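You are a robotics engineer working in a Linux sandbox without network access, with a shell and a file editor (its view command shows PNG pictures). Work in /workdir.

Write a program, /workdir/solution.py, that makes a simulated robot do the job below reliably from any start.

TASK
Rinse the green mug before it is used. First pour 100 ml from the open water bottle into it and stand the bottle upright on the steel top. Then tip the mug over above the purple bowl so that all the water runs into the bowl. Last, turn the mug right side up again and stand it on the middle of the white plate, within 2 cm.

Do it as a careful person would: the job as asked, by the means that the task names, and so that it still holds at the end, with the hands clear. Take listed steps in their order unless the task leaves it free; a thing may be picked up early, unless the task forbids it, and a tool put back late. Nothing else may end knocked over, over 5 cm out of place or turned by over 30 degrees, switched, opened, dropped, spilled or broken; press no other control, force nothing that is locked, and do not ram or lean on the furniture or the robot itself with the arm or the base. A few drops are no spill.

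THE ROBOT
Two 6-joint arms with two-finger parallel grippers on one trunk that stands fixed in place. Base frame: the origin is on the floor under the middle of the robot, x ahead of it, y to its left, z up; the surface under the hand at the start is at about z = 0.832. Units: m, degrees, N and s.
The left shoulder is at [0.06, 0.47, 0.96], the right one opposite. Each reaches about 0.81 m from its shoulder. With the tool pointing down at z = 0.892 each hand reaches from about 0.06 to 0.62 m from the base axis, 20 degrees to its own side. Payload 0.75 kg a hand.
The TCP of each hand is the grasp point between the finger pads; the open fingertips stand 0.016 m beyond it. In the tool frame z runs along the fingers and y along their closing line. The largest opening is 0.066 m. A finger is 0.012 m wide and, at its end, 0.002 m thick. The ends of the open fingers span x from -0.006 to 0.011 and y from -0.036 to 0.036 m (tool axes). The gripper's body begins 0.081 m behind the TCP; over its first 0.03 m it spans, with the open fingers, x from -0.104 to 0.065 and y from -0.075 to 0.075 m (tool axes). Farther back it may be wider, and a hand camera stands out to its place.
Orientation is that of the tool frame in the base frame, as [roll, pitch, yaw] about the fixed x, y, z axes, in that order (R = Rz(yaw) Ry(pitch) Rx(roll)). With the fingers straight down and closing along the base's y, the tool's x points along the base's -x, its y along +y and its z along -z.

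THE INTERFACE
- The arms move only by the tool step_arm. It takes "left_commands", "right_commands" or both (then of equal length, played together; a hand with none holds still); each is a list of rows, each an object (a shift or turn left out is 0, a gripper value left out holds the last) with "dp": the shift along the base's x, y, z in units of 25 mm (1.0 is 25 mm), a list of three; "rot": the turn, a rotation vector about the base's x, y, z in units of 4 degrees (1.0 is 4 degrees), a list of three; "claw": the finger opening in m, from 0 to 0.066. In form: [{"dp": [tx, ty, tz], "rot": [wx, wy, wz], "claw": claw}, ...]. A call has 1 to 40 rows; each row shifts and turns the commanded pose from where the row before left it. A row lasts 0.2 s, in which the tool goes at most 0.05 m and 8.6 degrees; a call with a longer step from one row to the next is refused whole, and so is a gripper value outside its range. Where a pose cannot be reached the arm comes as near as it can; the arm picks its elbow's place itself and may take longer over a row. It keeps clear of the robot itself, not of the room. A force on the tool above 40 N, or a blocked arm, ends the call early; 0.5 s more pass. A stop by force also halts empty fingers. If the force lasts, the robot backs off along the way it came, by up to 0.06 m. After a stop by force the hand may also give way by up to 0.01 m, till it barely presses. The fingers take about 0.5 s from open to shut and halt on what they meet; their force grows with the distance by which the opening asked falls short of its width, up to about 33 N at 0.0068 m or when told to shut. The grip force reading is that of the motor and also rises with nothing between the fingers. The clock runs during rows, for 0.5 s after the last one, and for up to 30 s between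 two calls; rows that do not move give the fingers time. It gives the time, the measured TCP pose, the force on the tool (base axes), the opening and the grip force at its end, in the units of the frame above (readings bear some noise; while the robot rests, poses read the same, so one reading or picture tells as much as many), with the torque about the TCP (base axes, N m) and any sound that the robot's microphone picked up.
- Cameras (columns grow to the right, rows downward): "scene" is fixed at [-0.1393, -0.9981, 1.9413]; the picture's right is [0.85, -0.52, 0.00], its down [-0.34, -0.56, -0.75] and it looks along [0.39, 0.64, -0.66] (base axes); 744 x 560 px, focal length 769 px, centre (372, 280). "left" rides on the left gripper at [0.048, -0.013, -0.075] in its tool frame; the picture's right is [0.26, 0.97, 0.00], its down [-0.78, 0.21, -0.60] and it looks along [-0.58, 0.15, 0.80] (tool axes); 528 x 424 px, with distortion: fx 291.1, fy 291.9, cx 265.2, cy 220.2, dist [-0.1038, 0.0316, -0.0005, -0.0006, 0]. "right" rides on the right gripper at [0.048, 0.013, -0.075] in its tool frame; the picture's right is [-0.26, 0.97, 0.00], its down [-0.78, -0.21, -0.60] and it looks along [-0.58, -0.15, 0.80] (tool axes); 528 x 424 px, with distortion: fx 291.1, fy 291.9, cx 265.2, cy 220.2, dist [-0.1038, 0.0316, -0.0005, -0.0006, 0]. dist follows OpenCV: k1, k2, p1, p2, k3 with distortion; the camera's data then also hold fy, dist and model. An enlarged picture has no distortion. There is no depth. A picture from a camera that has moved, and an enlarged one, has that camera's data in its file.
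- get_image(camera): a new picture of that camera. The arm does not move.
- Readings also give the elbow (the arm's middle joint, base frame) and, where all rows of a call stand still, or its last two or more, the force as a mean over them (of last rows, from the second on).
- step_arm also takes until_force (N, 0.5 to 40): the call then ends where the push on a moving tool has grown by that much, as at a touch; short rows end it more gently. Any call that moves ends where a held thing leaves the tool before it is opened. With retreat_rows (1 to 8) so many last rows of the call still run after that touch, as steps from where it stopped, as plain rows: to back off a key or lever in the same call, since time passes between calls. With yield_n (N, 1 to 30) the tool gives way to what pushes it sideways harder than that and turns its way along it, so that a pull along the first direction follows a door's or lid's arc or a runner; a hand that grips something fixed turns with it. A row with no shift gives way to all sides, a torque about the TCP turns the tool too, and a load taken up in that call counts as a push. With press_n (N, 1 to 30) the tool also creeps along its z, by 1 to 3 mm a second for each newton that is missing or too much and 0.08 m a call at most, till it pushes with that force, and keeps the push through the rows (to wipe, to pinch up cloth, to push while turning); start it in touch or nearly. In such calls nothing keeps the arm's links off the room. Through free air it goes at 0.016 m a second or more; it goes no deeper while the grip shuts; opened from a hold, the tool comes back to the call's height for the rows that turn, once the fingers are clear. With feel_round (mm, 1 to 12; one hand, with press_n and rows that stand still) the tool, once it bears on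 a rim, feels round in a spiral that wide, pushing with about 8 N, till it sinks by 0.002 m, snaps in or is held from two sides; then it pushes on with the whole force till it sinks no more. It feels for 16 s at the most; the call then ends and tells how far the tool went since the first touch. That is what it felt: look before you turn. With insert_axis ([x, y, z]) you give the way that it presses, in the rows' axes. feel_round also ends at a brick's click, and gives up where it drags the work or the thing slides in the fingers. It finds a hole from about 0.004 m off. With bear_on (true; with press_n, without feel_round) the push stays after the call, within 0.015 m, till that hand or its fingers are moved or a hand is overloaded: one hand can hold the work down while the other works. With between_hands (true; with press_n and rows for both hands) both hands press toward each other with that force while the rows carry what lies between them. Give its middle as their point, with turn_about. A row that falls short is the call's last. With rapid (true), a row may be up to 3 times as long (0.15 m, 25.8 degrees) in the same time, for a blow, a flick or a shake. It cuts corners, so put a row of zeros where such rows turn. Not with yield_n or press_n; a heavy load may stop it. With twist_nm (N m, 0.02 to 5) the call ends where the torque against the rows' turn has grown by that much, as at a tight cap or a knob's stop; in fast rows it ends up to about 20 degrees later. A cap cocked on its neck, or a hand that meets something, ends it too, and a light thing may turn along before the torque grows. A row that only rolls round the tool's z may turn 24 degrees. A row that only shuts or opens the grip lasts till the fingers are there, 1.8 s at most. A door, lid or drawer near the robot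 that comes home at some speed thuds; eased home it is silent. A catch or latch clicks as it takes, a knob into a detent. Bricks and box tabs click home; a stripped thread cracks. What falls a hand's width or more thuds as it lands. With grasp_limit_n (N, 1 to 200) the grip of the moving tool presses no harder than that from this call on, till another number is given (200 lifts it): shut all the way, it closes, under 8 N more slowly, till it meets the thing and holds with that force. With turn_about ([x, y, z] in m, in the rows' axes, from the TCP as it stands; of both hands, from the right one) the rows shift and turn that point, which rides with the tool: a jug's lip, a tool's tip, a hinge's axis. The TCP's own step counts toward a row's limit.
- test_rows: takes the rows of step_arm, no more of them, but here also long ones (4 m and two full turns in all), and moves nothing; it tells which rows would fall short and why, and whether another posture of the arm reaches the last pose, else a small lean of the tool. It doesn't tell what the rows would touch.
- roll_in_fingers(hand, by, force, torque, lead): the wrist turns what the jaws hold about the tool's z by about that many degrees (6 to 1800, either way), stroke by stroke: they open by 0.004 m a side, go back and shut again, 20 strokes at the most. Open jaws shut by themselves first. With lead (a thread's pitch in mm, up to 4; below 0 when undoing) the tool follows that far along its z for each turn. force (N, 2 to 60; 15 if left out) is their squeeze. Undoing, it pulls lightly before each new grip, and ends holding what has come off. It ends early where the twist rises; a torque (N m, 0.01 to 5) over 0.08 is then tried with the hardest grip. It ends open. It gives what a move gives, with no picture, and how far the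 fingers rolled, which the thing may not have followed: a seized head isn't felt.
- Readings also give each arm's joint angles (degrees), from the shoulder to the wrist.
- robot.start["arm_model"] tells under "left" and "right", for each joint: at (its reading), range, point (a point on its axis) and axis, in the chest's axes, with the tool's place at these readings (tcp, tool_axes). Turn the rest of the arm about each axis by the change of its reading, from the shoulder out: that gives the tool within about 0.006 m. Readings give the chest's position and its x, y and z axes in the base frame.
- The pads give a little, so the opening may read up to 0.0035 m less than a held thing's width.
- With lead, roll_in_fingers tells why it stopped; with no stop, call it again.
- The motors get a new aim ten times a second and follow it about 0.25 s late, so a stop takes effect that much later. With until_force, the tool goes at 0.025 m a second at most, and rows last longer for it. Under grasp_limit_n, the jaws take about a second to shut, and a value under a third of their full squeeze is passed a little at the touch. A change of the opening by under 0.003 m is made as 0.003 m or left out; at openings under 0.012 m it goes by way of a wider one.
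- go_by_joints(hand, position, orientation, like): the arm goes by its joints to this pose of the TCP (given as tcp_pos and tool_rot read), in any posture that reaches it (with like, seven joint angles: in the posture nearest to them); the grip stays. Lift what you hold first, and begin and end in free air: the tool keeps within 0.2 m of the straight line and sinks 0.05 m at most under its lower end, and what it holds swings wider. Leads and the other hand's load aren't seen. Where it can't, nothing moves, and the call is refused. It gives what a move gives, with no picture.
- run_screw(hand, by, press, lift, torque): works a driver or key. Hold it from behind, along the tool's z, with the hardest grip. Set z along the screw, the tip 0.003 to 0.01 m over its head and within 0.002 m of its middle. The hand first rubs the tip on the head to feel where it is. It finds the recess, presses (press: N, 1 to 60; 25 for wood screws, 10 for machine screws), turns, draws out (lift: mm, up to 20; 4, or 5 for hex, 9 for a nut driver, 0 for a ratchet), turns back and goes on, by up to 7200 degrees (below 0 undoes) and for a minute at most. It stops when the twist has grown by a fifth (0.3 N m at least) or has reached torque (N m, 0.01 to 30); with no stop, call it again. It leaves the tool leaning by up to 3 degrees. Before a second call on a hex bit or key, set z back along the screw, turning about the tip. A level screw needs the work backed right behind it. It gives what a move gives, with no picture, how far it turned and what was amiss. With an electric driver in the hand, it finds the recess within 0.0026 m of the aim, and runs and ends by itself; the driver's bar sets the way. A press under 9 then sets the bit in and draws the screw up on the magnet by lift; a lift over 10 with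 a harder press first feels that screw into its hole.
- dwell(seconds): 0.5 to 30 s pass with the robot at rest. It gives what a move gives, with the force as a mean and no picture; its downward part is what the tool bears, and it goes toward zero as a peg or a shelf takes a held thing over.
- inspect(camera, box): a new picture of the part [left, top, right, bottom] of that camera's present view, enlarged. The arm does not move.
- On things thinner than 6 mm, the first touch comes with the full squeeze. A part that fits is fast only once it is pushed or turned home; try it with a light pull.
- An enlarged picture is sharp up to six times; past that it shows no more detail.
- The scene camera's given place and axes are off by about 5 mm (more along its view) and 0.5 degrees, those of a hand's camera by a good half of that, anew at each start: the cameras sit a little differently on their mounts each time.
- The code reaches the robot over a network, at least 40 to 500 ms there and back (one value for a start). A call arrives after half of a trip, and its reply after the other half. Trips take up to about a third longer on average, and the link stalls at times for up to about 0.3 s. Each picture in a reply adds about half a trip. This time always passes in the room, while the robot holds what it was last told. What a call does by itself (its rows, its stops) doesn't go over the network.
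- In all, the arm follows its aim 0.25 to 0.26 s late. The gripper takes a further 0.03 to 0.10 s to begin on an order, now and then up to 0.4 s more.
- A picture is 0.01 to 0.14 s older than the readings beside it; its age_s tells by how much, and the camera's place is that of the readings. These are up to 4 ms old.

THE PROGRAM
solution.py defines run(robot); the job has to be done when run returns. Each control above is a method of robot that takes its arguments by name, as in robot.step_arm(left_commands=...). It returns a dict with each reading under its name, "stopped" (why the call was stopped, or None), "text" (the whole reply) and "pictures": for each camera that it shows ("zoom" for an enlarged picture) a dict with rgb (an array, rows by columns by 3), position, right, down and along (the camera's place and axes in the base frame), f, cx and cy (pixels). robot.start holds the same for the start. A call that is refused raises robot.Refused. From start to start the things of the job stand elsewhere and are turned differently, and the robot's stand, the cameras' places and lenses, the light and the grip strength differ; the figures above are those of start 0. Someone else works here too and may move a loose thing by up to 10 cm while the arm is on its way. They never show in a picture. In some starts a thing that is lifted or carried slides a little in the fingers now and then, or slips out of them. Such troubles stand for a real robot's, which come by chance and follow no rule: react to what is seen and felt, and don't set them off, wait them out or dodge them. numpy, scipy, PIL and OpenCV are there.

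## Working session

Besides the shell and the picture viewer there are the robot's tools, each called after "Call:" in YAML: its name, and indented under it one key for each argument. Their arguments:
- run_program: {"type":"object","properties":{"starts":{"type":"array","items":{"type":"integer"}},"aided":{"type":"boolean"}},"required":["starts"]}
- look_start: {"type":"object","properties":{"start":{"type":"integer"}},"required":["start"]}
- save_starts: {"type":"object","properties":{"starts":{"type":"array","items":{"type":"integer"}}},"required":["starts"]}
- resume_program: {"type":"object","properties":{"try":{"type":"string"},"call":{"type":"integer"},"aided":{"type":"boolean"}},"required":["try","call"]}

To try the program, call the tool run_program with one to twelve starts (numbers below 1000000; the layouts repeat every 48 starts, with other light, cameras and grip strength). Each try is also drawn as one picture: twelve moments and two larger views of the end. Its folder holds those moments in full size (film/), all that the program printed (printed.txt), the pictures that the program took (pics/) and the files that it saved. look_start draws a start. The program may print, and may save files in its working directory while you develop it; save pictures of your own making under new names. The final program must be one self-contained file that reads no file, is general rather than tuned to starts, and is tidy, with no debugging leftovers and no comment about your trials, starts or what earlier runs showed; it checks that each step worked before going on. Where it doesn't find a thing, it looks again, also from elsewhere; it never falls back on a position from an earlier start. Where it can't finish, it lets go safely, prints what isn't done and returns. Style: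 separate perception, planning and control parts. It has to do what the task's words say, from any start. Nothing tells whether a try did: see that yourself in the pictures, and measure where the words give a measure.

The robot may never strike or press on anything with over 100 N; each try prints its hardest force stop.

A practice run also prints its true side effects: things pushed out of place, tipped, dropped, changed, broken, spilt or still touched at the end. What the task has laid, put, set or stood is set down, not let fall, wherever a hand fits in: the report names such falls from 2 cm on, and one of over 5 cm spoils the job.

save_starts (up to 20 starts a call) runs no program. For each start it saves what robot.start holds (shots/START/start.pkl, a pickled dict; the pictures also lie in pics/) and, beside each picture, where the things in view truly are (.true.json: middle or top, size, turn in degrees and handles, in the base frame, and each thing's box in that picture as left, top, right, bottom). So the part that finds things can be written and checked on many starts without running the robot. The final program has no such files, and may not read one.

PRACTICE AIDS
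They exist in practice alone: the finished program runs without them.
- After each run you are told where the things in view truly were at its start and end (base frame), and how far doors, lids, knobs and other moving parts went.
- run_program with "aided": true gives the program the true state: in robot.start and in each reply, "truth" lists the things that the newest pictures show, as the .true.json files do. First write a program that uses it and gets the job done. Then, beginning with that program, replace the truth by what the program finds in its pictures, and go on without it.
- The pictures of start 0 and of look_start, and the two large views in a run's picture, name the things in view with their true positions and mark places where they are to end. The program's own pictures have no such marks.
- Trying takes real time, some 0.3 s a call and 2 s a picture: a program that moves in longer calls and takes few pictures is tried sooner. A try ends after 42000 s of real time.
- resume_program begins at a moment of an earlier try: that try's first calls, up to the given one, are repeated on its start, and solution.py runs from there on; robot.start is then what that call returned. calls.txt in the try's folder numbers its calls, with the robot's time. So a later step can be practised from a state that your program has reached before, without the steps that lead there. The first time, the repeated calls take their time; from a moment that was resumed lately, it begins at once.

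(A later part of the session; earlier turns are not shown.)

```bash
cd /workdir; cat src/e_find.py src/f_kin.py
```

```text
# ======================================================================================
# Perception: finding things
# ======================================================================================

def lattice(low, high, step):
    axes = [np.arange(a, b + 1e-9, c) for a, b, c in zip(low, high, np.broadcast_to(step, 3))]
    return np.stack(np.meshgrid(*axes, indexing="ij"), axis=-1).reshape(-1, 3)


def contrast_scores(view, contrasts, places, R, stride=1):
    """For each place, how well all of these contrasts show in the picture (1 at best)."""
    towards = (view.camera.p - places) @ R
    towards = unit(towards * [1, 1, 0] + 1e-9)
    frames = np.stack([towards, np.cross(UP, towards), np.broadcast_to(UP, towards.shape)], axis=1) @ R.T
    scores = []
    for contrast in contrasts:
        image = getattr(view, contrast.image)
        inner = view.project(places[:, None] + contrast.inner[::stride] @ frames)
        shown, outside = view.shows(inner), np.median(image[::4, ::4])
        if contrast.outer is not None:
            outer = view.project(places[:, None] + contrast.outer[::stride] @ frames)
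            shown, outside = shown & view.shows(outer), view.sample(image, outer)
        fall = (view.sample(image, inner) - outside) / contrast.strength
        merit = 0.9 * np.clip(fall, -1, 1) + 0.033 * np.clip(fall, -3, 3)
        scores.append(np.sum(merit * shown, axis=1) / np.maximum(shown.sum(axis=1), 0.7 * shown.shape[1]))
    return np.exp(np.mean(np.log(np.maximum(scores, 0.01)), axis=0))


def candidates(view, shape, places, R=np.eye(3), count=8, least=0.25):
    """The likeliest distinct poses of a thing among these places, best first."""
    uv = view.project(places + R[:, 2] * shape.height)
    margin = 0.3 * view.size * (shape.radius > 0.1)
    places = places[np.all((uv > -margin) & (uv < view.size + margin), axis=1)]
    if len(places) == 0:
        return []
    looks = shape.contrasts()
    places = np.concatenate([places[np.argsort(-contrast_scores(view, look, places, R, stride=3))[:1200]] for look in looks])
    scores, found = np.max([contrast_scores(view, look, places, R) for look in looks], axis=0), []
    while len(found) < count and scores.max() > least:
        best = places[np.argmax(scores)]
        found.append(Pose(R, best))
        found[-1].score = scores.max()  #DBG
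        scores = np.where(np.linalg.norm(places - best, axis=1) < 0.05, 0.0, scores)
    return found


def refine(view, shape, pose, shift, turn, with_handle=False, pivot=None):
    """Fit a thing's pose to its edges. `shift` and `turn` are the leeway along and about its axes."""
    pivot = pose(shape.height * UP) if pivot is None else pivot

    def pose_at(x):
        return pose.turned(pose.R @ x[3:], pivot).shifted(pose.R @ x[:3])

    def edges_at(x):
        trial = pose_at(x)
        return shape.edges(view, trial) + (shape.handle_edges(view, trial) if with_handle else [])

    scale = view.pixels_per_metre(pose(shape.height * UP))
    widest = np.clip(1.6 * shape.grid[0] * scale, 4.0, 60.0)
    sigma = [*np.broadcast_to(shift, 3), *(turn if np.ndim(turn) else (turn, turn, 6.0))]
    fit = fit_edges(view, edges_at, np.zeros(6), sigma, np.geomspace(widest, 3.0, 5), noise=max(0.6, 0.00025 * scale))
    return Fit(pose_at(fit.value), fit.support, fit.spread)


def at_height(view, shape, pose, z):
    """The pose slid along the line of sight until the thing's foot is at this height."""
    ray = pose(shape.height * UP) - view.camera.p
    return pose.shifted(ray * (z - pose.p[2]) / ray[2])


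FINGER_CORNERS = np.array([[0.0157, 0.0124, -0.015], [0.0094, 0.0002, 0.0148],     # outward of the pad's face
                           [-0.0007, 0.0, 0.0147], [-0.0074, 0.0, -0.020]])


def finger_hulls(width):
    """Points in the tool frame whose hulls cover what the two fingers hide."""
    outline = np.array([[0.0125, -0.002, 0.018], [-0.003, -0.002, 0.018], [0.0125, 0.004, 0.018], [0.029, 0.030, -0.05],
                        [0.021, -0.002, -0.03], [-0.016, -0.002, -0.05], [-0.016, 0.03, -0.05]])
    return [(outline + [0, width / 2, 0]) * [1, side, 1] for side in (-1, 1)]


def mount_error(view, width):
    """How far a hand's camera sits from its given place, judged by the fingers in its picture.

    `view` is in the tool frame.
    """
    def edges_at(error):
        edges = []
        for side in (-1, 1):
            corners = (FINGER_CORNERS + [0, width / 2, 0]) * [1, side, 1] - error
            for a, b, shares, outward in ((1, 0, np.linspace(0.12, 1, 16), [0, 0, 1]), (1, 2, np.linspace(0.2, 0.8, 5), [0, -side, 0]),
                                          (2, 3, np.linspace(0.1, 1, 16), [0, -side, 0])):
                line = corners[a] + shares[:, None] * (corners[b] - corners[a])
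                edges.append(Edge(line, line + 0.002 * np.array(outward), view.dark, 0.35))
        return edges

    fit = fit_edges(view, edges_at, np.zeros(3), [0.0025] * 3, (20, 12, 6, 3), noise=0.8)
    print("mount", fit.value * 1e3, fit.support)  #DBG
    return fit.value if fit.support > 0.5 else np.zeros(3)


def handle_yaw(view, mug):
    """The mug's pose turned so that its x lies along the handle, seen from above; or None."""
    turns = np.arange(0.0, 360.0, 2.0)
    line = Mug.handle[1:5]

    def greenness(side):
        points = np.stack([mug((line + [0, side, 0]) @ rot_z(turn).T) for turn in turns])
        uv = view.project(points)
        return np.where(view.shows(uv), np.clip(view.sample(view.green, uv) / 0.4, 0.0, 1.3), 0.0).mean(axis=1)

    scores = (greenness(-0.003) + greenness(0.003) - greenness(-0.012) - greenness(0.012)) / 2
    print("    handle score", scores.max().round(2))  #DBG
    return Pose(mug.R @ rot_z(turns[np.argmax(scores)]), mug.p) if scores.max() > 0.35 else None


def bottle_from_aside(view, expected, reach):
    """Where the bottle stands, by the bearing and the width of its ring in an undistorted picture
    taken from about the ring's height; or None."""
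    yellow = (view.yellow > np.median(view.yellow) + 0.4).astype(np.uint8)
    _, labels, stats, _ = cv2.connectedComponentsWithStats(cv2.morphologyEx(yellow, cv2.MORPH_OPEN, np.ones((3, 3))))
    ahead = azimuth_of(expected.p - view.camera.p)
    for label in 1 + np.argsort(-stats[1:, cv2.CC_STAT_AREA])[:6]:
        pixels = np.argwhere(labels == label)[:, ::-1] + 0.5
        rays = np.column_stack([(pixels - view.centre) / view.focal, np.ones(len(pixels))]) @ view.camera.R.T @ rot_z(ahead)
        right, left = np.percentile(np.degrees(np.arctan2(rays[:, 1], rays[:, 0])), [0.2, 99.8])
        distance = Bottle.ring_radius / np.sin(np.radians(max(left - right, 0.5) / 2))
        rise = np.median(rays[:, 2] / np.hypot(rays[:, 0], rays[:, 1])) * (distance - 0.8 * Bottle.ring_radius)
        guess = Pose(p=view.camera.p + distance * heading(ahead + (left + right) / 2) + rise * UP - Bottle.ring)
        if np.linalg.norm(guess.p - expected.p) < reach + 0.03:
            fit = refine(view, Bottle, guess, 0.01, 4.0)
            print("  aside", guess.p, fit.value(Bottle.ring) - Bottle.ring, round(fit.support, 2))  #DBG
            place = fit.value(Bottle.ring) - Bottle.ring
            if fit.support > 0.42 and np.linalg.norm(place - expected.p) < reach:
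                return Pose(p=place)
    return None


def levelled(pose, pivot):
    """The pose of a standing thing, its seeming tilt taken for an error in the hand's orientation."""
    upright = pose.turned(np.degrees(np.cross(pose.axis, UP)), pivot)
    return standing(upright.p, upright.yaw, upright.p[2])


def held_mug(view, tool, in_hand):
    """The mug's pose in the tool frame, allowing for it to have slid between the pads; or None."""
    pinch, mug = tool.p, tool @ in_hand
    fits = [refine(view, Mug, mug.shifted(-slide * mug.axis), (0.002, 0.002, 0.004), 2.5, pivot=pinch)
            for slide in (0.0, -0.008, 0.008, 0.016, 0.024, 0.032)]
    best = max(fits, key=lambda fit: fit.support - 0.006 * fit.value.gap(mug)[1])
    print("  held", [round(f.support, 2) for f in fits], round(best.support, 2), to_rotvec(mug.R.T @ best.value.R).round(1), (1e3 * (mug.inverse()(pinch) - best.value.inverse()(pinch))).round(1))  #DBG
    draw(view, Mug.edges(view, best.value), "held")  #DBG
    return tool.inverse() @ best.value if best.support > 0.4 else None


LABEL_HEIGHTS = np.arange(0.040, 0.122, 0.0005)


def label_pattern(view, bottle):
    """The level edges of the green print on a bottle at this pose, unrolled; a row for each height."""
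    near = azimuth_of(bottle.inverse()(view.camera.p)) + np.linspace(-48.0, 48.0, 64)
    uv = view.project(bottle(np.stack([circle(Bottle.radius, height, near) for height in LABEL_HEIGHTS])))
    edges = np.gradient(cv2.GaussianBlur(view.sample(view.green, uv), (0, 0), 1.5), axis=0) * view.shows(uv)
    return np.tanh(edges / 0.03)


def label_drop(first, now):
    """How far the pattern `now` lies below the pattern `first`; or None if they do not match."""
    def correlation(a, b):
        return cv2.matchTemplate(np.pad(a, ((8, 90), (8, 8))).astype(np.float32), b.astype(np.float32), cv2.TM_CCORR)

    ones = np.ones_like(first)
    match = correlation(first, now) / np.sqrt(np.maximum(correlation(first ** 2, ones) * correlation(ones, now ** 2), 1.0))
    row = np.argmax(match.max(axis=1))
    print("  label", (row - 8) / 2, round(float(match.max()), 2), round(float(match[abs(np.arange(99) - row) > 6].max()), 2))  #DBG
    return (row - 8) * (LABEL_HEIGHTS[1] - LABEL_HEIGHTS[0]) if match.max() > 0.35 else None


class WaterGauge:
    """Finds the water's edge on the mug's far wall, where a blue tint ends that a first picture lacks."""
    HEIGHTS = np.arange(-0.002, 0.075, 0.00025)

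    def __init__(self, view, mug):
        far = azimuth_of(mug.inverse()(view.camera.p)) + np.linspace(140.0, 220.0, 60)
        self.wall = mug(np.stack([circle(Mug.inner_radius(height), height, far) for height in self.HEIGHTS]))
        self.first = self.tint(view)

    def tint(self, view):
        return view.sample(view.blue, view.project(self.wall))

    def millilitres(self, view):
        """What the mug holds, or None if no new edge shows."""
        profile = np.median(self.tint(view) - self.first, axis=1)
        means = np.convolve(profile, np.full(12, 1 / 12), "valid")          # over 3 mm
        below, above = means[:-20], means[20:]                              # 2 mm are left between
        best = int(np.argmax(below - above))
        step = below[best] - above[best]
        shares = np.clip((profile[best + 8:best + 24] - above[best]) / max(step, 1e-6), 0.0, 1.0)
        level = np.interp(best + 7.5 + shares.sum(), np.arange(len(profile)), self.HEIGHTS)
        self.step, self.level = step, level  #DBG
        return Mug.millilitres(level) if step > 0.035 and level > Mug.floor_height - 0.002 else None


# ======================================================================================
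# Planning: kinematics and clearance
# ======================================================================================

FINGERTIP = np.array([0.004, 0.0, 0.015])        # midway between the fingers' ends, in the tool frame


class Trouble(Exception):
    """A step did not work out."""


class Linkage:
    """Kinematics and rough body of one arm."""
    UPPER_ARM, FOREARM, HAND, ELBOW_OFFSET = 0.3059, 0.300, 0.1997, 11.31
    LOW = np.array([-175.0, -104.0, 2.0, -175.0, -105.0, -175.0])
    HIGH = np.array([175.0, 70.0, 178.0, 175.0, 126.0, 175.0])

    def __init__(self, side):
        self.sign = 1.0 if side == "right" else -1.0
        self.shoulder = np.array([0.06, -0.47 * self.sign, 0.96])
        self.camera = np.array([0.048, 0.013 * self.sign, -0.075])
        self.longest_lever = 0.58 if side == "right" else 0.69     # at which the shoulder raises bottle or mug
        self.spare_reach = 0.025 if side == "right" else 0.014
        self.hand_balls = np.array(                                # x, y, z, radius in the tool frame
            [[0.003, side * 0.034, 0.008, 0.008] for side in (-1, 1)]
            + [[0.004, side * 0.040, -0.018, 0.013] for side in (-1, 1)]
            + [[0.000, side * 0.045, -0.055, 0.021] for side in (-1, 1)]
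            + [[0.000, y, -0.100, 0.022] for y in (-0.056, -0.02, 0.02, 0.056)]
            + [[0.047, 0.013 * self.sign, -0.090, 0.022], [-0.082, 0.0, -0.112, 0.031], [-0.045, 0.0, -0.12, 0.02],
               [0.0, 0.0, -0.135, 0.036], [0.0, 0.0, -0.17, 0.036]])

    def chain(self, q):
        """Elbow, wrist and tool pose at these joint angles."""
        base = rot_z(self.sign * q[0])
        elbow = self.shoulder + base @ rot_y(q[1] + self.ELBOW_OFFSET)[:, 2] * self.UPPER_ARM
        forearm = base @ rot_y(q[1] + q[2])
        wrist = elbow + forearm[:, 2] * self.FOREARM
        R = forearm @ rot_z(self.sign * q[3]) @ rot_y(q[4]) @ rot_z(self.sign * q[5])
        return elbow, wrist, Pose(R, wrist + self.HAND * R[:, 2])

    def tool(self, q):
        return self.chain(q)[2]

    def span(self, tool):
        """Distance from shoulder to wrist at this tool pose."""
        return np.linalg.norm(tool.p - self.HAND * tool.axis - self.shoulder)

    def postures(self, tool):
        """The two joint vectors that give this tool pose, whatever their limits; none if too far."""
        reach = tool.p - self.HAND * tool.axis - self.shoulder
        span, a, b = np.linalg.norm(reach), self.UPPER_ARM, self.FOREARM
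        if not 0.05 < span < a + b - 1e-4:
            return []
        azimuth = azimuth_of(reach)
        lean = np.degrees(np.arccos(reach[2] / span) - np.arccos((a * a + span * span - b * b) / (2 * a * span)))
        bend = 180.0 - np.degrees(np.arccos((a * a + b * b - span * span) / (2 * a * b)))
        M = (rot_z(azimuth) @ rot_y(lean + bend)).T @ tool.R
        return [np.array([self.sign * azimuth, lean - self.ELBOW_OFFSET, bend + self.ELBOW_OFFSET,
                          self.sign * azimuth_of(flip * M[:, 2]), flip * np.degrees(np.arccos(np.clip(M[2, 2], -1, 1))),
                          self.sign * azimuth_of(flip * M[2, :] * [-1, 1, 0])]) for flip in (1, -1)]

    def slack(self, q):
        """Degrees left to the nearest joint limit; an ample spare reach counts as ten."""
        span = (self.UPPER_ARM + self.FOREARM) * np.cos(np.radians(q[2] - self.ELBOW_OFFSET) / 2)
        return min(np.min(q - self.LOW), np.min(self.HIGH - q), (0.603 - span) / self.spare_reach * 10.0, 160.0 - q[2])

    def lever(self, q):
        """How far from the shoulder the weight of arm and load acts."""
        _, wrist, tool = self.chain(q)
        return level_distance(self.shoulder, wrist + 0.35 * (tool.p - wrist))

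    def track(self, start, tools):
        """Joint vectors that follow these tool poses from `start` on, or None where they can't."""
        path = [start]
        for tool in tools:
            options = [path[-1] + wrap(q - path[-1]) for q in self.postures(tool)]
            q = min(options, key=lambda q: np.abs(q - path[-1]).sum(), default=None)
            if q is None or self.slack(q) < min(0.0, self.slack(start)) - 0.5 or np.abs(q - path[-1]).max() > 40.0:
                return None
            path.append(q)
        return path[1:]

    def balls(self, q):
        """The arm as balls: rows of x, y, z, radius."""
        elbow, wrist, tool = self.chain(q)
        links = np.concatenate([np.linspace(self.shoulder, elbow, 5)[2:], np.linspace(elbow, wrist, 7)[1:]])
        return np.concatenate([np.column_stack([links, np.full(len(links), 0.04)]), placed(self.hand_balls, tool)])


def placed(balls, pose):
    return np.column_stack([pose(balls[:, :3]), balls[:, 3]])


def lathe(profile):
    """Balls that line a round thing, from rows of (radius, height)."""
    points = np.concatenate([circle(radius - 0.006, height, np.arange(0.0, 360.0, 45.0)) for radius, height in profile])
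    return np.column_stack([points, np.full(len(points), 0.007)])


BODIES = {Mug: lathe([(0.037, 0.007), (0.038, 0.05), (0.039, 0.088)]),
          Bottle: lathe([(0.032, 0.007), (0.032, 0.07), (0.032, 0.135), (0.023, 0.16), (0.015, 0.185), (0.015, 0.206)])}

POSTS = {Mug: [(0.0, 0.0, 0.039, 0.095), (0.06, 0.0, 0.018, 0.085)],      # upright cylinders: x, y, radius, height
         Bottle: [(0.0, 0.0, 0.032, 0.16), (0.0, 0.0, 0.02, 0.213)],
         Plate: [(x, y, 0.015, 0.025) for x, y, _ in circle(0.12, 0.0, np.arange(0.0, 360.0, 15.0))],
         Bowl: [(0.0, 0.0, 0.1, 0.04)] + [(x, y, 0.016, 0.095) for x, y, _ in circle(0.11, 0.0, np.arange(0.0, 360.0, 12.0))],
         Lid: [(0.0, 0.0, 0.016, 0.013)]}


class Room:
    """What a moving arm has to keep clear of."""
    WALL_X = 0.875
    TAP = np.array([0.76, -0.72, 0.16, 1.19])                      # x, y, radius, z of its top

    def __init__(self, things, other_arm=None):
        self.things, self.other_arm = things, other_arm
        self.posts = np.array([self.TAP] + [[*pose([x, y, 0.0])[:2], radius, pose.p[2] + height] for shape, pose in things.items()
                                            for x, y, radius, height in POSTS[shape]])

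    @property
    def front_x(self):
        """From here on the top is surely flat: far enough from the robot, or behind where things stand."""
        return min([0.28] + [pose.p[0] - min(shape.radius, 0.11) + 0.03 for shape, pose in self.things.items()])

    def having(self, shape, pose):
        return Room({**self.things, shape: pose}, self.other_arm)

    def without(self, *shapes):
        return Room({shape: pose for shape, pose in self.things.items() if shape not in shapes}, self.other_arm)

    def vacancy(self, place):
        """Level distance from this place to the nearest thing's outline."""
        return min(level_distance(place, pose.p) - shape.radius for shape, pose in self.things.items())

    def clearance(self, balls, with_top=True):
        points, radii = balls[:, :3], balls[:, 3]
        aside = np.linalg.norm(points[:, None, :2] - self.posts[:, :2], axis=2) - self.posts[:, 2]
        above = points[:, None, 2] - self.posts[:, 3]
        outside = np.hypot(np.maximum(aside, 0), np.maximum(above, 0)) + np.minimum(np.maximum(aside, above), 0)
        gaps = [outside.min(axis=1), self.WALL_X - points[:, 0]]
        if with_top:
            gaps.append(points[:, 2] - TOP_Z)
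        if self.other_arm is not None:
            apart = np.linalg.norm(points[:, None] - self.other_arm[:, :3], axis=2) - self.other_arm[:, 3]
            gaps.append(apart.min(axis=1) - 0.02)
        return float(np.min(np.array(gaps) - radii))


def glide(*poses, step=0.02, turn=6.0):
    """Closely spaced poses along straight lines through these; the first is left out."""
    path = []
    for a, b in zip(poses, poses[1:]):
        distance, angle = a.gap(b)
        count = int(np.ceil(max(distance / step, angle / turn, 1e-6)))
        path += [a.toward(b, k / count) for k in range(1, count + 1)]
    return path


def joint_line(*postures, step=6.0):
    path = []
    for a, b in zip(postures, postures[1:]):
        path += list(np.linspace(a, b, int(np.abs(b - a).max() / step) + 2)[1:])
    return path


def free_route(linkage, room, start, goal, margin=0.04):
    """Postures between which an empty arm swings from `start` to `goal`, or None."""
    def raised(q, by):
        return q - [0.0, by, 0.3 * by, 0.0, 0.0, 0.0]

    gaps = [room.clearance(linkage.balls(q)) for q in (start, goal)]
    needed = min(margin, min(gaps) - 0.005)
    detours = [[raised(start, by), raised(goal, by), goal] for by in (12.0, 25.0, 40.0)]
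    for route in [[goal], *detours] if gaps[0] > 0.015 else [*detours, [goal]]:
        if all(linkage.slack(q) > -0.5 + min(0.0, linkage.slack(start)) and room.clearance(linkage.balls(q)) > needed
               for q in joint_line(start, *route)):
            return route
    return None


def pointing(azimuth, pitch, camera_above):
    """Tool orientation with the fingers towards `azimuth`, `pitch` below level, closing level."""
    return rot_z(azimuth) @ rot_y(90.0 + pitch) @ rot_z(180.0 if camera_above else 0.0)


def gazing(linkage, target, azimuth, elevation, distance, above_fingers=0.0):
    """Tool pose whose camera sees `target` between the fingertips, or some degrees above them."""
    R = pointing(azimuth, elevation - 26.0 + above_fingers, camera_above=True)
    sight = R @ rot_y(above_fingers) @ unit(FINGERTIP - linkage.camera)
    return Pose(R, target - distance * sight - R @ linkage.camera)
```

```bash
cd /workdir; cat src/g_plan.py
```

```text
# ======================================================================================
# Planning: the moves of the job
# ======================================================================================

Trial = namedtuple("Trial", "ease postures")
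Trial.__doc__ = """How much room a path leaves to joint limits and things (1: ample), and its postures."""
IMPOSSIBLE = Trial(-1.0, None)

PINCH_DEPTH = 0.044                              # how far the fingers reach down the mug's wall
BOTTLE_GRIP_HEIGHT, BOTTLE_LIFT = 0.102, 0.07
BOTTLE_APPROACH = ((0.15, 0.19), (0.07, 0.212), (0.0, 0.228), (0.0, BOTTLE_GRIP_HEIGHT))   # short of the axis, height
POUR_TILTS = np.arange(0.0, 111.0, 10.0)
TIP_TILTS = np.arange(0.0, 131.0, 10.0)
BRIM = 6                                         # index of the tilt at which 100 ml come up to the mug's lip
PLATE_SIDE = 0.032                               # how far off the plate's middle a mug still stands flat


def try_path(linkage, room, tools, start=None, load=None):
    """Try a path through these tool poses, from `start` or else from the better posture.

    `load` is what the hand holds, as balls in the tool frame.
    """
    tools = [tools[0]] + glide(*tools, step=0.035, turn=11.0)
    best = IMPOSSIBLE
    for first in linkage.postures(tools[0]) if start is None else [start]:
        path = linkage.track(first, tools) if start is not None or linkage.slack(first) > 0 else None
        if path is None:
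            continue
        gap = min(room.clearance(linkage.balls(q)) for q in path)
        ease = min(gap / 0.028, min(map(linkage.slack, path)) / 10.0, min(abs(q[4]) for q in path) / 15.0)
        if load is not None:
            ease = min(ease, min(room.clearance(placed(load, tool), with_top=False) for tool in tools) / 0.028,
                       (linkage.longest_lever - max(map(linkage.lever, path))) / 0.05)
        best = max(best, Trial(ease, path), key=lambda trial: trial.ease)
    return best


def first_good(options, what, ample=0.95, least=0.3):
    """The plan of the first of these (ease, plan) pairs with ample room, else the roomiest that will do."""
    best = (least, None)
    for option in options:
        best = max(best, option, key=lambda pair: pair[0])
        if best[0] >= ample:
            break
    print("    plan", what, round(best[0], 2))  #DBG
    if best[1] is None:
        raise Trouble(f"found no way to {what}")
    return best[1]


def bearing(linkage, place):
    return azimuth_of(place - linkage.shoulder)


def lifted_clear(room, tool, balls, gap):
    """The tool pose raised until these balls, given in its frame, clear everything by `gap`."""
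    for _ in range(40):
        if room.clearance(placed(balls, tool)) >= gap:
            break
        tool = tool.shifted(0.005 * UP)
    return tool


def vacant_shift(room, place, radius):
    """The least level shift that takes a round thing at this place clear of the others."""
    shifts = lattice([-0.1, -0.1, 0.0], [0.1, 0.1, 0.0], 0.01)
    return min((shift for shift in shifts if room.vacancy(place + shift) > radius + 0.012
                and shift[0] > min(-0.001, room.front_x + radius - place[0])), key=np.linalg.norm, default=np.zeros(3))


def load_of(shape, in_hand):
    return placed(BODIES[shape], in_hand)


def gaze_options(linkage, room, target, elevation, distance, turns, above_fingers=0.0):
    for turn in turns:
        tool = gazing(linkage, target, bearing(linkage, target) + turn, elevation, distance, above_fingers)
        trial = try_path(linkage, room, [tool])
        yield trial.ease, trial.postures and trial.postures[0]


def lookout_options(linkage, room, target):
    """Postures, higher than any of the things, from which a hand's camera surveys the top."""
    for elevation, distance in ((72.0, 0.46), (60.0, 0.50)):
        yield from gaze_options(linkage, room, target, elevation, distance, (0.0, 25.0, -25.0), above_fingers=6.0)


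def wall_grasps(linkage, mug):
    """Tool poses, in the mug's frame, that pinch its wall from above, clear of the handle.
    Those on the shoulder's side come first."""
    for offset in (0.0, 35.0, -35.0, 70.0, -70.0):
        angle = wrap(bearing(linkage, mug.p) + 180.0 + offset - mug.yaw)
        for camera_side in (90.0, -90.0) if abs(angle) >= 55.0 else ():
            R = pointing(angle + camera_side, 90.0, camera_above=True)
            yield Pose(R, circle(0.0365, Mug.height - PINCH_DEPTH, angle) - R @ FINGERTIP)


def reaching(linkage, tool, pivot):
    """The tool pose, leant about `pivot` towards the shoulder as far as the arm's length demands."""
    for _ in range(70):
        if linkage.span(tool) <= 0.588:
            break
        tool = tool.turned(0.5 * heading(bearing(linkage, pivot) - 90.0), pivot)
    return tool


def holding(linkage, mug, grasp):
    """Tool pose that holds the mug at this pose; far out, the mug has to lean on the edge of its foot."""
    return reaching(linkage, mug @ grasp, mug.p - Mug.foot_radius * heading(bearing(linkage, mug.p)))


def way_off_mug(linkage, mug, in_hand):
    """Tool poses that draw the open fingers out of the mug and go on to where all of it shows."""
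    tool = mug @ in_hand.inverse()
    tools = [tool.shifted(tool.R @ shift) for shift in ([0.0, 0.0, -PINCH_DEPTH - 0.022], [0.045, 0.0, -PINCH_DEPTH - 0.075])]
    return [reaching(linkage, tool, tool(FINGERTIP)) for tool in tools]


def mug_approach(linkage, mug, grasp):
    tool = holding(linkage, mug, grasp)
    return [*way_off_mug(linkage, tool, Pose())[::-1], tool]


def lean_ease(tool):
    return (27.0 - (180.0 - tool.tilt)) / 18.0


def sweep(linkage, tool, goal):
    """Tool poses on to `goal` that turn the downward hand the way round which its wrist allows."""
    start, end = (bearing(linkage, pose.p) + (pose.yaw - bearing(linkage, pose.p)) % 360.0 for pose in (tool, goal))
    path = []
    for share in (0.25, 0.5, 0.75):
        pose = tool.toward(goal.turned((start - end) * UP, goal.p), share)
        path.append(reaching(linkage, pose.turned(share * (end - start) * UP, pose.p), pose.p))
    return path + [goal]


def carry_path(linkage, mug, grasp, goal, height):
    """Tool poses that carry the mug, its foot at least at this height, from its pose to the tool pose `goal`."""
    raised = holding(linkage, standing(mug.p, mug.yaw, max(mug.p[2], height)), grasp)
    return [raised, *sweep(linkage, raised, goal)]


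def mug_take_options(linkage, room, mug):
    """Ways to take the mug: first posture and grasp."""
    for grasp in wall_grasps(linkage, mug):
        tools = mug_approach(linkage, mug, grasp)
        trial = try_path(linkage, room.without(Mug), tools)
        yield min(trial.ease, lean_ease(tools[-1])), trial.postures and (trial.postures[0], grasp)


def mug_move_options(linkage, room, mug, goal):
    """Ways to take the mug and stand it at `goal`: first posture, grasp and lift."""
    for grasp in wall_grasps(linkage, goal):
        for lift in (0.065, 0.135):
            hover = holding(linkage, goal.shifted(lift * UP), grasp)
            leaving = mug_approach(linkage, goal, grasp)[::-1]
            tools = mug_approach(linkage, mug, grasp) + carry_path(linkage, mug, grasp, hover, TOP_Z + lift) + leaving
            trial = try_path(linkage, room.without(Mug), tools, load=load_of(Mug, grasp.inverse()))
            yield min(trial.ease, lean_ease(leaving[0])), trial.postures and (trial.postures[0], grasp, lift)


def tip_path(room, linkage, grasp, direction):
    """Tool poses that turn the held mug over towards `direction`, the pinched side going up and the
    lip as near to the bowl's middle as the arm reaches. Also gives how far off that it starts to run."""
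    opposite = azimuth_of(grasp.p) + 180.0
    lip, bowl = circle(Mug.radius, Mug.height, opposite), room.things[Bowl].p
    balls = np.concatenate([linkage.hand_balls, load_of(Mug, grasp.inverse())])
    outward, path = heading(bearing(linkage, bowl)), []
    for tilt in TIP_TILTS:
        R = from_rotvec(tilt * heading(direction + 90.0)) @ rot_z(direction - opposite)
        lip_height = Bowl.height + np.interp(tilt, [0.0, 40.0, 60.0], [0.135, 0.1, 0.035])
        longest = np.interp(tilt, [0.0, 55.0, 70.0, 100.0], [0.57, 0.594, 0.594, 0.58])
        for short in np.arange(0.0, 0.4, 0.004):
            tool = Pose(R, bowl + lip_height * UP - short * outward - R @ lip) @ grasp
            if linkage.span(tool) <= longest:
                tool = lifted_clear(room, tool, balls, 0.03)
                if linkage.span(tool) <= longest:
                    break
        path.append(tool)
    return path, level_distance((path[BRIM] @ grasp.inverse())(lip), bowl)


def tip_options(linkage, room, before, grasp, start=None):
    """Ways to go on from the tool poses `before` and empty the held mug over the bowl."""
    room, load = room.without(Mug), load_of(Mug, grasp.inverse())
    camera_side = np.sign(wrap(grasp.yaw - azimuth_of(grasp.p)))
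    for turn in camera_side * np.array([20.0, 14.0, 32.0, 45.0]):       # keeps the wrist's joints from lining up
        tipping, off = tip_path(room, linkage, grasp, bearing(linkage, room.things[Bowl].p) + 180.0 + turn)
        way = carry_path(linkage, before[-1] @ grasp.inverse(), grasp, tipping[0], (tipping[0] @ grasp.inverse()).p[2])
        trial = try_path(linkage, room, before + way + tipping[1:], start, load)
        yield min(trial.ease, (0.085 - off) / 0.03), trial.postures and (trial.postures[0], way, tipping)


def set_down_options(linkage, room, start, grasp, place, height):
    """Ways to bring the held mug, level at first, to `height` over this place, and to leave it there."""
    room, tool, load = room.without(Mug), linkage.tool(start), load_of(Mug, grasp.inverse())
    held = tool @ grasp.inverse()
    for turn in (0.0, 25.0, -25.0, 60.0, -60.0, 120.0, -120.0):
        mug = standing(place, bearing(linkage, place) + 180.0 + turn - azimuth_of(grasp.p), place[2])
        high, hover = (holding(linkage, mug.shifted(rise * UP), grasp) for rise in (max(held.p[2] - place[2], height), height))
        way, leaving = [*sweep(linkage, tool, high), hover], mug_approach(linkage, mug, grasp)[::-1]
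        trial = try_path(linkage, room, [tool, *way], start, load)
        if trial.postures:
            ease = min(trial.ease, try_path(linkage, room, [hover, *leaving], trial.postures[-1]).ease, lean_ease(leaving[0]))
            yield ease, (way, mug.yaw)


def bottle_grasp(azimuth, short=0.0, height=BOTTLE_GRIP_HEIGHT):
    return Pose(pointing(azimuth, 0.0, camera_above=False), height * UP - short * heading(azimuth))


def bottle_approach(bottle, azimuth):
    """Tool poses that come up to the bottle's neck and slide down over its shoulder to the grasp."""
    return [standing(bottle.p, z=bottle.p[2]) @ bottle_grasp(azimuth, *stage) for stage in BOTTLE_APPROACH]


def way_off_bottle(bottle, in_hand):
    """Tool poses that draw the open fingers off the bottle and to where its neck shows."""
    tool = bottle @ in_hand.inverse()
    return [tool.shifted(-0.03 * tool.axis + 0.01 * UP), bottle_approach(bottle, bottle.yaw)[0]]


def pour_pose(mug, ahead, tilt, lip_height):
    """Pose of the bottle as it leans to the left of `ahead`, its mouth nearing the mug's middle."""
    towards = heading(ahead + 90.0)
    R = from_rotvec(-tilt * heading(ahead)) @ rot_z(ahead)
    short = 0.012 + 0.13 * max(0.0, 1.0 - tilt / 50.0)
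    return Pose(R, mug.p - short * towards + lip_height * UP - R @ [0.0, Bottle.mouth_radius, Bottle.height])


def lip_heights(linkage, room, ahead):
    """For each of the pouring tilts, how high the bottle's lip has to be for all to stay clear.

    The hand keeps its height while the water runs: an outstretched arm rises only by jerks."""
    grasp, mug = bottle_grasp(0.0), room.things[Mug]
    balls = np.concatenate([linkage.hand_balls, load_of(Bottle, grasp.inverse())])
    heights = []
    for tilt in POUR_TILTS:
        lowest = Mug.height + 0.028 + (Bottle.height - BOTTLE_GRIP_HEIGHT) * max(np.cos(np.radians(tilt)), -0.05)
        tool = pour_pose(mug, ahead, tilt, lowest) @ grasp
        gap = np.interp(tilt, [40.0, 60.0], [0.045, 0.028])
        rise = max(lifted_clear(room.without(Mug), tool, balls, gap).p[2], lifted_clear(room, tool, balls, 0.018).p[2])
        heights.append(lowest + rise - tool.p[2])
    return np.maximum.accumulate(heights[::-1])[::-1]


Pour = namedtuple("Pour", "ahead lip_heights")


def pour_options(linkage, room, before=(), start=None):
    """Ways to go on from the tool poses `before` and pour from the held bottle into the mug."""
    room, mug, grasp = room.without(Bottle), room.things[Mug], bottle_grasp(0.0)
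    for turn in (-10.0, -25.0, 5.0, -40.0, 20.0):
        ahead = bearing(linkage, mug.p) + turn
        pour = Pour(ahead, lip_heights(linkage, room, ahead))
        tools = [pour_pose(mug, ahead, *pair) @ grasp for pair in zip(POUR_TILTS, pour.lip_heights)]
        trial = try_path(linkage, room.without(Mug), [*before, *tools], start, load_of(Bottle, grasp.inverse()))
        yield trial.ease, trial.postures and (trial.postures[0], pour)


def bottle_options(linkage, room):
    """Ways to take the bottle so that it can be poured: first posture and azimuth of the fingers."""
    bottle = room.things[Bottle]
    for turn in (30.0, 45.0, 60.0, 75.0, 90.0, 105.0, 15.0, 0.0, -30.0, -60.0):
        azimuth = bearing(linkage, bottle.p) + turn
        tools = bottle_approach(bottle, azimuth)
        tools.append(tools[-1].shifted(BOTTLE_LIFT * UP))
        if try_path(linkage, room.without(Bottle), tools).ease > 0.3:
            ease, plan = max(pour_options(linkage, room, tools), key=lambda pair: pair[0])
            yield ease, plan and (plan[0], azimuth)


def watch_options(linkage, room):
    """Postures from which a hand's camera sees into the mug while it is filled."""
    rim = room.things[Mug](Mug.height * UP)
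    return gaze_options(linkage, room, rim, 60.0, 0.29, (35.0, 25.0, 50.0, -30.0, 65.0, -50.0), above_fingers=-15.0)


def witness_options(linkage, room, target):
    """Postures from which a free hand's camera sees the other hand bring the mug to `target`."""
    for elevation, distance in ((58.0, 0.42), (48.0, 0.50), (42.0, 0.60)):
        yield from gaze_options(linkage, room, target, elevation, distance, (0.0, 20.0, -20.0))


def rinse_options(linkage, room, mug):
    """Ways to take the filled mug so that it can be emptied: first posture and grasp."""
    for take_ease, take in mug_take_options(linkage, room, mug):
        if take_ease > 0.3:
            for ease, plan in tip_options(linkage, room, mug_approach(linkage, mug, take[1]), take[1]):
                yield min(ease, take_ease), plan and (plan[0], take[1])


def best_ease(options, enough=0.95):
    best = -1.0
    for ease, _ in options:
        best = max(best, ease)
        if best >= enough:
            break
    return best


def filling_ease(left, right, room, mug):
    """How well the mug can be filled, watched and taken up again at this pose, in the left arm's room."""
    room = room.having(Mug, mug)
    steps = (pour_options(right, Room(room.things)), watch_options(left, room), mug_take_options(left, room, mug))
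    if any(best_ease(options, 0.3) < 0.3 for options in steps):
        return -1.0
    return best_ease(bottle_options(right, Room(room.things)))


def free_places(left, right, room):
    """Places on the top between the things, the handiest first, each with the gap round the mug there."""
    mug, others = room.things[Mug], room.without(Mug)
    centres = np.array([pose.p for pose in room.things.values()])
    places = lattice([room.front_x + Mug.radius, centres[:, 1].min(), TOP_Z], [*centres[:, :2].max(axis=0), TOP_Z], 0.015)
    gaps = np.array([others.vacancy(place) - Mug.radius for place in places])

    def distances(point):
        return np.linalg.norm((places - point)[:, :2], axis=1)

    cost = (0.3 * distances(mug.p) + 3.0 * np.maximum(0.06 - gaps, 0.0)
            + 5.0 * np.maximum(distances(right.shoulder) - 0.66, 0.0) + 2.0 * np.maximum(distances(left.shoulder) - 0.61, 0.0)
            + 2.0 * np.maximum(0.24 - distances(room.things[Bottle].p), 0.0))
    cost[gaps < 0.04] = np.inf
    for _ in range(8):
        if np.isinf(cost.min()):
            return
        best = np.argmin(cost)
        cost[distances(places[best]) < 0.04] = np.inf
        yield places[best], gaps[best]


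def filling_options(left, right, room):
    """Poses at which the mug can be filled. Where the plate takes up all that both arms
    reach with a load, the side of the plate's well has to serve."""
    plate = room.things[Plate].p
    on_plate = [(plate + circle(PLATE_SIDE, Plate.well_height, bearing(right, plate) + turn), 0.04) for turn in (180.0, 120.0)]
    for place, gap in [*free_places(left, right, room), *on_plate]:
        for turn in (75.0, -75.0):
            goal = standing(place, bearing(left, place) + 180.0 + turn, place[2])
            ease = min(best_ease(mug_move_options(left, room, room.things[Mug], goal)), gap / 0.05)
            if ease > 0.3:
                yield min(ease, filling_ease(left, right, room, goal)), goal
                break
```

```bash
cd /workdir; cat src/h_arm.py src/i_work.py
```

```text
# ======================================================================================
# Control: arms and cameras
# ======================================================================================

class Blocked(Trouble):
    """A move was stopped by a force or a lost hold."""


class Lost(Trouble):
    """A thing is not, or no longer, where it was expected."""


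class Arm:
    """One arm. Its joints are soft and stick, so commands are made to lead the wanted pose."""
    MOST_LEAD = np.array([2.0, 3.8, 2.5, 3.0, 3.0, 3.0])           # degrees, joint by joint
    OPEN = 0.066

    def __init__(self, robot, side):
        self.robot, self.side, self.linkage = robot, side, Linkage(side)
        self.lost_load = False
        self.read(robot.start)
        self.command, self.lead, self.direction = self.pose, np.zeros(6), np.zeros(6)
        self.home, self.camera = self.joints, Camera(robot, self)

    def read(self, reply):
        reading = {key[len(self.side) + 1:]: value for key, value in reply.items() if key.startswith(self.side)}
        self.pose = Pose(Rotation.from_euler("xyz", reading["tool_rot"], degrees=True).as_matrix(), reading["tcp_pos"])
        self.width, self.force = reading["width"], np.array(reading["ft_force"])
        self.joints = self.nearest_posture(self.pose, np.delete(reading["joint angles"], 2))
        self.stopped, self.time = reply.get("stopped"), reply["time_s"]
        self.lost_load |= "left the tool" in (self.stopped or "")

    def nearest_posture(self, tool, near):
        options = [near + wrap(q - near) for q in self.linkage.postures(tool)]
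        return next((q for q in options if np.abs(q - near).max() < 8.0), near)

    def balls(self):
        return self.linkage.balls(self.joints)

    def stiction(self, q):
        """Degrees that each joint trails its command by, in the direction it last moved."""
        return np.array([0.15, 2.3 * max(self.linkage.lever(q), 0.25), 0.4, 0.2, 0.2, 0.2]) * self.direction

    def note_stop(self):
        """After a stop the robot's command is the measured pose, and the shoulder sags against its friction."""
        self.command, self.lead, self.direction = self.pose, np.zeros(6), np.eye(6)[1]

    def rest(self, seconds):
        self.read(self.robot.dwell(seconds=seconds))

    def send(self, commands, **options):
        """Play commanded tool poses, one to a row."""
        for first in range(0, len(commands), 40):
            batch = commands[first:first + 40]
            rows = [{"dp": ((b.p - a.p) / 0.025).tolist(), "rot": (to_rotvec(b.R @ a.R.T) / 4.0).tolist()}
                    for a, b in zip([self.command] + batch, batch)]
            self.read(self.robot.step_arm(**{self.side + "_commands": rows}, **options))
            if self.stopped:
                self.note_stop()
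                return
            self.command = batch[-1]
        self.lead = self.nearest_posture(self.command, self.joints + self.lead) - self.joints

    def follow(self, tools, **options):
        """Lead the tool through these closely spaced poses."""
        path = self.linkage.track(self.joints, tools)
        if path is None:
            raise Trouble(f"the {self.side} arm cannot follow its path")
        commands, before = [self.command], self.joints
        sag = np.clip(self.lead, -self.MOST_LEAD, self.MOST_LEAD) - self.stiction(before)
        for q in joint_line(self.joints, *path, step=10.0):
            moving = np.abs(q - before) > 0.06
            self.direction, before = np.where(moving, np.sign(q - before), self.direction), np.where(moving, q, before)
            commands.append(self.linkage.tool(q + sag + self.stiction(q)))
        self.send(glide(*commands, step=0.045, turn=8.0), **options)
        if self.stopped and "until_force" not in options:
            raise Blocked(f"the {self.side} arm was stopped: {self.stopped}")

    def move(self, *tools, step=0.02, turn=6.0):
        self.follow(glide(self.pose, *tools, step=step, turn=turn))

    def retreat(self, tools):
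        """Go through these poses for as far as the joints allow."""
        path = glide(self.pose, *tools, step=0.012)
        while path and self.linkage.track(self.joints, path) is None:
            path.pop()
        if path:
            self.follow(path)

    def settle(self, tool, within=0.002, tries=4):
        """Work off what the joints' friction has left of the way to this pose."""
        for _ in range(tries):
            distance, angle = self.pose.gap(tool)
            if distance < within and angle < 1.5:
                break
            self.move(tool, step=0.01)
        print("    settled", self.side, np.round((self.pose.p - tool.p) * 1e3, 1), round(self.pose.gap(tool)[1], 1), _, "lead", self.lead.round(1))  #DBG

    def swing(self, route):
        """Go by the joints through these postures; a leg that is refused is gone in halves."""
        for goal in route:
            tool, start = self.linkage.tool(goal), self.joints
            try:
                self.read(self.robot.go_by_joints(hand=self.side, position=tool.p.tolist(), orientation=euler_of(tool.R),
                                                  like=np.insert(goal, 2, 0.0).tolist()))
            except self.robot.Refused as refusal:
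                print("    refused", refusal)  #DBG
                if np.abs(goal - start).max() < 15.0:
                    raise Trouble(f"the {self.side} arm cannot swing there: {refusal}") from refusal
                self.swing([(start + goal) / 2, goal])
                continue
            self.direction = np.sign(np.round(goal - start))
            self.command, self.lead = tool, goal - self.joints
            if self.stopped:
                self.note_stop()
                raise Blocked(f"the {self.side} arm was stopped: {self.stopped}")

    def grip(self, width, force=200.0, rows=1):
        """Bring the fingers to this opening, in so many steps."""
        steps = [{"claw": float(np.clip(step, 0.0, self.OPEN))} for step in np.linspace(self.width, width, rows + 1)[1:]]
        self.read(self.robot.step_arm(**{self.side + "_commands": steps + [{}, {}]}, grasp_limit_n=force))
        self.lost_load = False

    def lower_to_touch(self, goal):
        """Lower the tool until it is held up, which should be at about this pose. Tells whether it was.

        The force reading includes the joints' friction, so it is compared with that of the first,
        free part of the way down."""
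        top, free = self.pose.p[2], []
        trace = []  #DBG
        for _ in range(35):
            self.move(Pose(goal.R, [*goal.p[:2], self.pose.p[2] - (0.004 if free else 0.007)]), step=0.005)
            height, force = self.pose.p[2] - goal.p[2], self.force[2]
            trace.append("%.0f/%.1f" % (height * 1e3, force))  #DBG
            if force > (np.median(free) + np.interp(height, [0.0, 0.025], [3.0, 6.0]) if free else 11.0):
                print("    touch", self.side, round((top - goal.p[2]) * 1e3), *trace, "end", ((self.pose.p - goal.p) * 1e3).round(1))  #DBG
                return True
            if height < -0.045:
                break
            if self.pose.p[2] < top - 0.007:
                free.append(force)
        print("    touch none", *trace)  #DBG
        return False


class Camera:
    """The scene camera, or the camera on an arm's hand."""

    def __init__(self, robot, arm=None):
        self.robot, self.arm, self.name = robot, arm, arm.side if arm else "scene"
        self.first = View(robot.start["pictures"][self.name], arm.pose.inverse() if arm else Pose())
        self.mount_error = mount_error(self.first, arm.width) if arm else None

    def view(self, picture):
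        if self.arm is None:
            return View(picture)
        tool = self.arm.pose
        return View(picture, Pose(p=tool.R @ self.mount_error), [tool(hull) for hull in finger_hulls(self.arm.width)])

    def look(self):
        return self.view(self.robot.get_image(camera=self.name)["pictures"][self.name])

    def look_closely(self, centre, radius):
        """An enlarged picture of the ball with this centre and radius."""
        local = self.arm.pose.inverse()(centre) if self.arm else centre
        size = self.first.size
        half = np.clip(radius * self.first.pixels_per_metre(local), size[1] / 12, size[1] / 2) * size / size[1]
        middle = np.clip(self.first.project(local), half, size - half)
        box = np.concatenate([middle - half, middle + half]).round().astype(int).tolist()
        return self.view(self.robot.inspect(camera=self.name, box=box)["pictures"]["zoom"])

    def sight(self, shape, places, R=np.eye(3)):
        """The thing's pose as this camera sees it among these places, or None.

        The scene camera is too far off to tell heights; it takes that of the places."""
        leeway = (0.02, 4.0) if self.arm else (0.02, 0.7)
        view = self.look()
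        guesses = [(refine(view, shape, guess, *leeway).support * (shape.radius > 0.03) - 0.1 * min(rank, 2), guess)
                   for rank, guess in enumerate(candidates(view, shape, places, R))]
        for merit, guess in sorted(guesses, key=lambda pair: -pair[0])[:3]:
            close = self.look_closely(guess(0.9 * shape.height * UP), shape.view_radius)
            fit = refine(close, shape, guess, *leeway)
            print("  sight", self.name, shape.name, [g is guess for _, g in guesses].index(True), round(guess.score, 2), round(merit, 2), "fit", fit.value.p, round(fit.value.tilt, 1), round(fit.support, 2), (fit.spread[:3].max() * 1e3).round(1))  #DBG
            draw(close, shape.edges(close, fit.value), shape.name)  #DBG
            if fit.support > shape.least_support:
                return fit.value if self.arm else at_height(close, shape, fit.value, guess.p[2])
        return None

    def sight_near(self, shape, pose, reach):
        """Look for a thing around this pose; a hand's camera may also see it too high or too low."""
        spread = np.array([reach, reach, 0.03 if self.arm else 0.0])
        return self.sight(shape, pose.p + lattice(-spread, spread, shape.grid), pose.R)


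# ======================================================================================
# Control: the workplace
# ======================================================================================

class Workplace:
    """The arms, the scene camera, and where the things were last seen."""
    AREA = ([0.17, -0.58, TOP_Z], [0.88, 0.55, TOP_Z])
    LOOKOUTS = {Mug: (("left", 0.34, 0.27), ("left", 0.40, 0.05), ("left", 0.55, 0.25), ("right", 0.50, -0.10)),
                Plate: (("right", 0.42, -0.03), ("left", 0.42, 0.05)),
                Bowl: (("left", 0.62, 0.22), ("left", 0.60, 0.05), ("right", 0.62, -0.05)),
                Bottle: (("right", 0.36, -0.30), ("right", 0.40, -0.15), ("right", 0.40, -0.42))}

    def __init__(self, robot):
        self.left, self.right = Arm(robot, "left"), Arm(robot, "right")
        self.scene = Camera(robot)
        self.things = {}
        self.watched = None                      # the thing that the right hand's camera is set on

    def room(self, arm):
        return Room(dict(self.things), (self.right if arm is self.left else self.left).balls())

    def go_to(self, arm, posture):
        route = free_route(arm.linkage, self.room(arm), arm.joints, posture)
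        if route is None:
            raise Trouble(f"the {arm.side} arm has no free way")
        if arm is self.right:
            self.watched = None
        arm.swing(route)

    def go_home(self, arm):
        if np.abs(arm.joints - arm.home).max() > 3.0:
            self.go_to(arm, arm.home)

    def survey(self, needed):
        """Find the things that are still needed; the others only have to be kept clear of."""
        for shape in (Bottle, Mug, Plate, Bowl):
            if shape in needed:
                self.find(shape)
            else:
                self.refresh(shape)
        self.find_lid()

    def find(self, shape):
        """Search with the scene camera, then with the hands' cameras from high above."""
        places = lattice(*self.AREA, shape.grid)
        pose = self.scene.sight(shape, places)
        for side, x, y in self.LOOKOUTS[shape]:
            if pose is None:
                pose = self.look_out(getattr(self, side), shape, np.array([x, y, TOP_Z]), places)
        if pose is None:
            raise Trouble(f"the {shape.name} was not found")
        self.things[shape] = standing(pose.p)

    def look_out(self, arm, shape, target, places):
        try:
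            self.go_to(arm, first_good(lookout_options(arm.linkage, self.room(arm), target), "look around"))
        except Trouble:
            return None
        pose = arm.camera.sight(shape, np.concatenate([places + rise * UP for rise in (-0.018, 0.0, 0.018)]))
        pose = levelled(pose, arm.pose.p) if pose else self.scene.sight(shape, places)
        self.go_home(arm)
        return pose

    def find_lid(self):
        """The bottle's lid only has to be kept clear of; it may be missing or hidden."""
        view, places = self.scene.look(), lattice(*self.AREA, Lid.grid)
        ring = view.project(self.things[Bottle](Bottle.ring))
        found = candidates(view, Lid, places[np.linalg.norm(view.project(places) - ring, axis=1) > 22.0], least=0.55)
        if found:
            self.things[Lid] = found[0]

    def refresh(self, *shapes):
        """Note where these things are now, as far as the scene camera sees them."""
        for shape in shapes:
            known = self.things[shape]
            seen = self.scene.sight_near(shape, known, 0.13)
            if seen:
                self.things[shape] = standing(seen.p, known.yaw, known.p[2])

    def watch(self, shape):
        """Bring the right hand's camera to where it sees this thing and what is held over it."""
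        try:
            options = witness_options(self.right.linkage, self.room(self.right), self.things[shape]((shape.height + 0.04) * UP))
            self.go_to(self.right, first_good(options, f"look at the {shape.name}"))
        except Trouble as trouble:
            print(f"The right hand cannot help: {trouble}")
            return False
        self.watched = shape
        return True

    def cameras_on(self, shape):
        """Cameras that may see this thing, the handiest first."""
        if self.watched is shape:
            yield self.right.camera
        yield self.scene
        if self.watch(shape):
            yield self.right.camera
            yield self.scene

    def mug_from(self, shape, mug):
        """Where the mug, which is at about this pose, lies from the middle of that thing's foot.

        One camera has to see both, so that its errors cancel."""
        for camera in self.cameras_on(shape):
            known = self.things[shape]
            seen = camera.sight_near(shape, known, 0.15)
            seen_mug = seen and camera.sight_near(Mug, Pose(seen.R @ mug.R, mug.p), 0.08)
            if seen and camera is self.scene:
                seen = self.things[shape] = standing(seen.p)
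            if seen_mug:
                return seen.inverse()(seen_mug.p)
        raise Lost(f"the mug and the {shape.name} do not show together")
```

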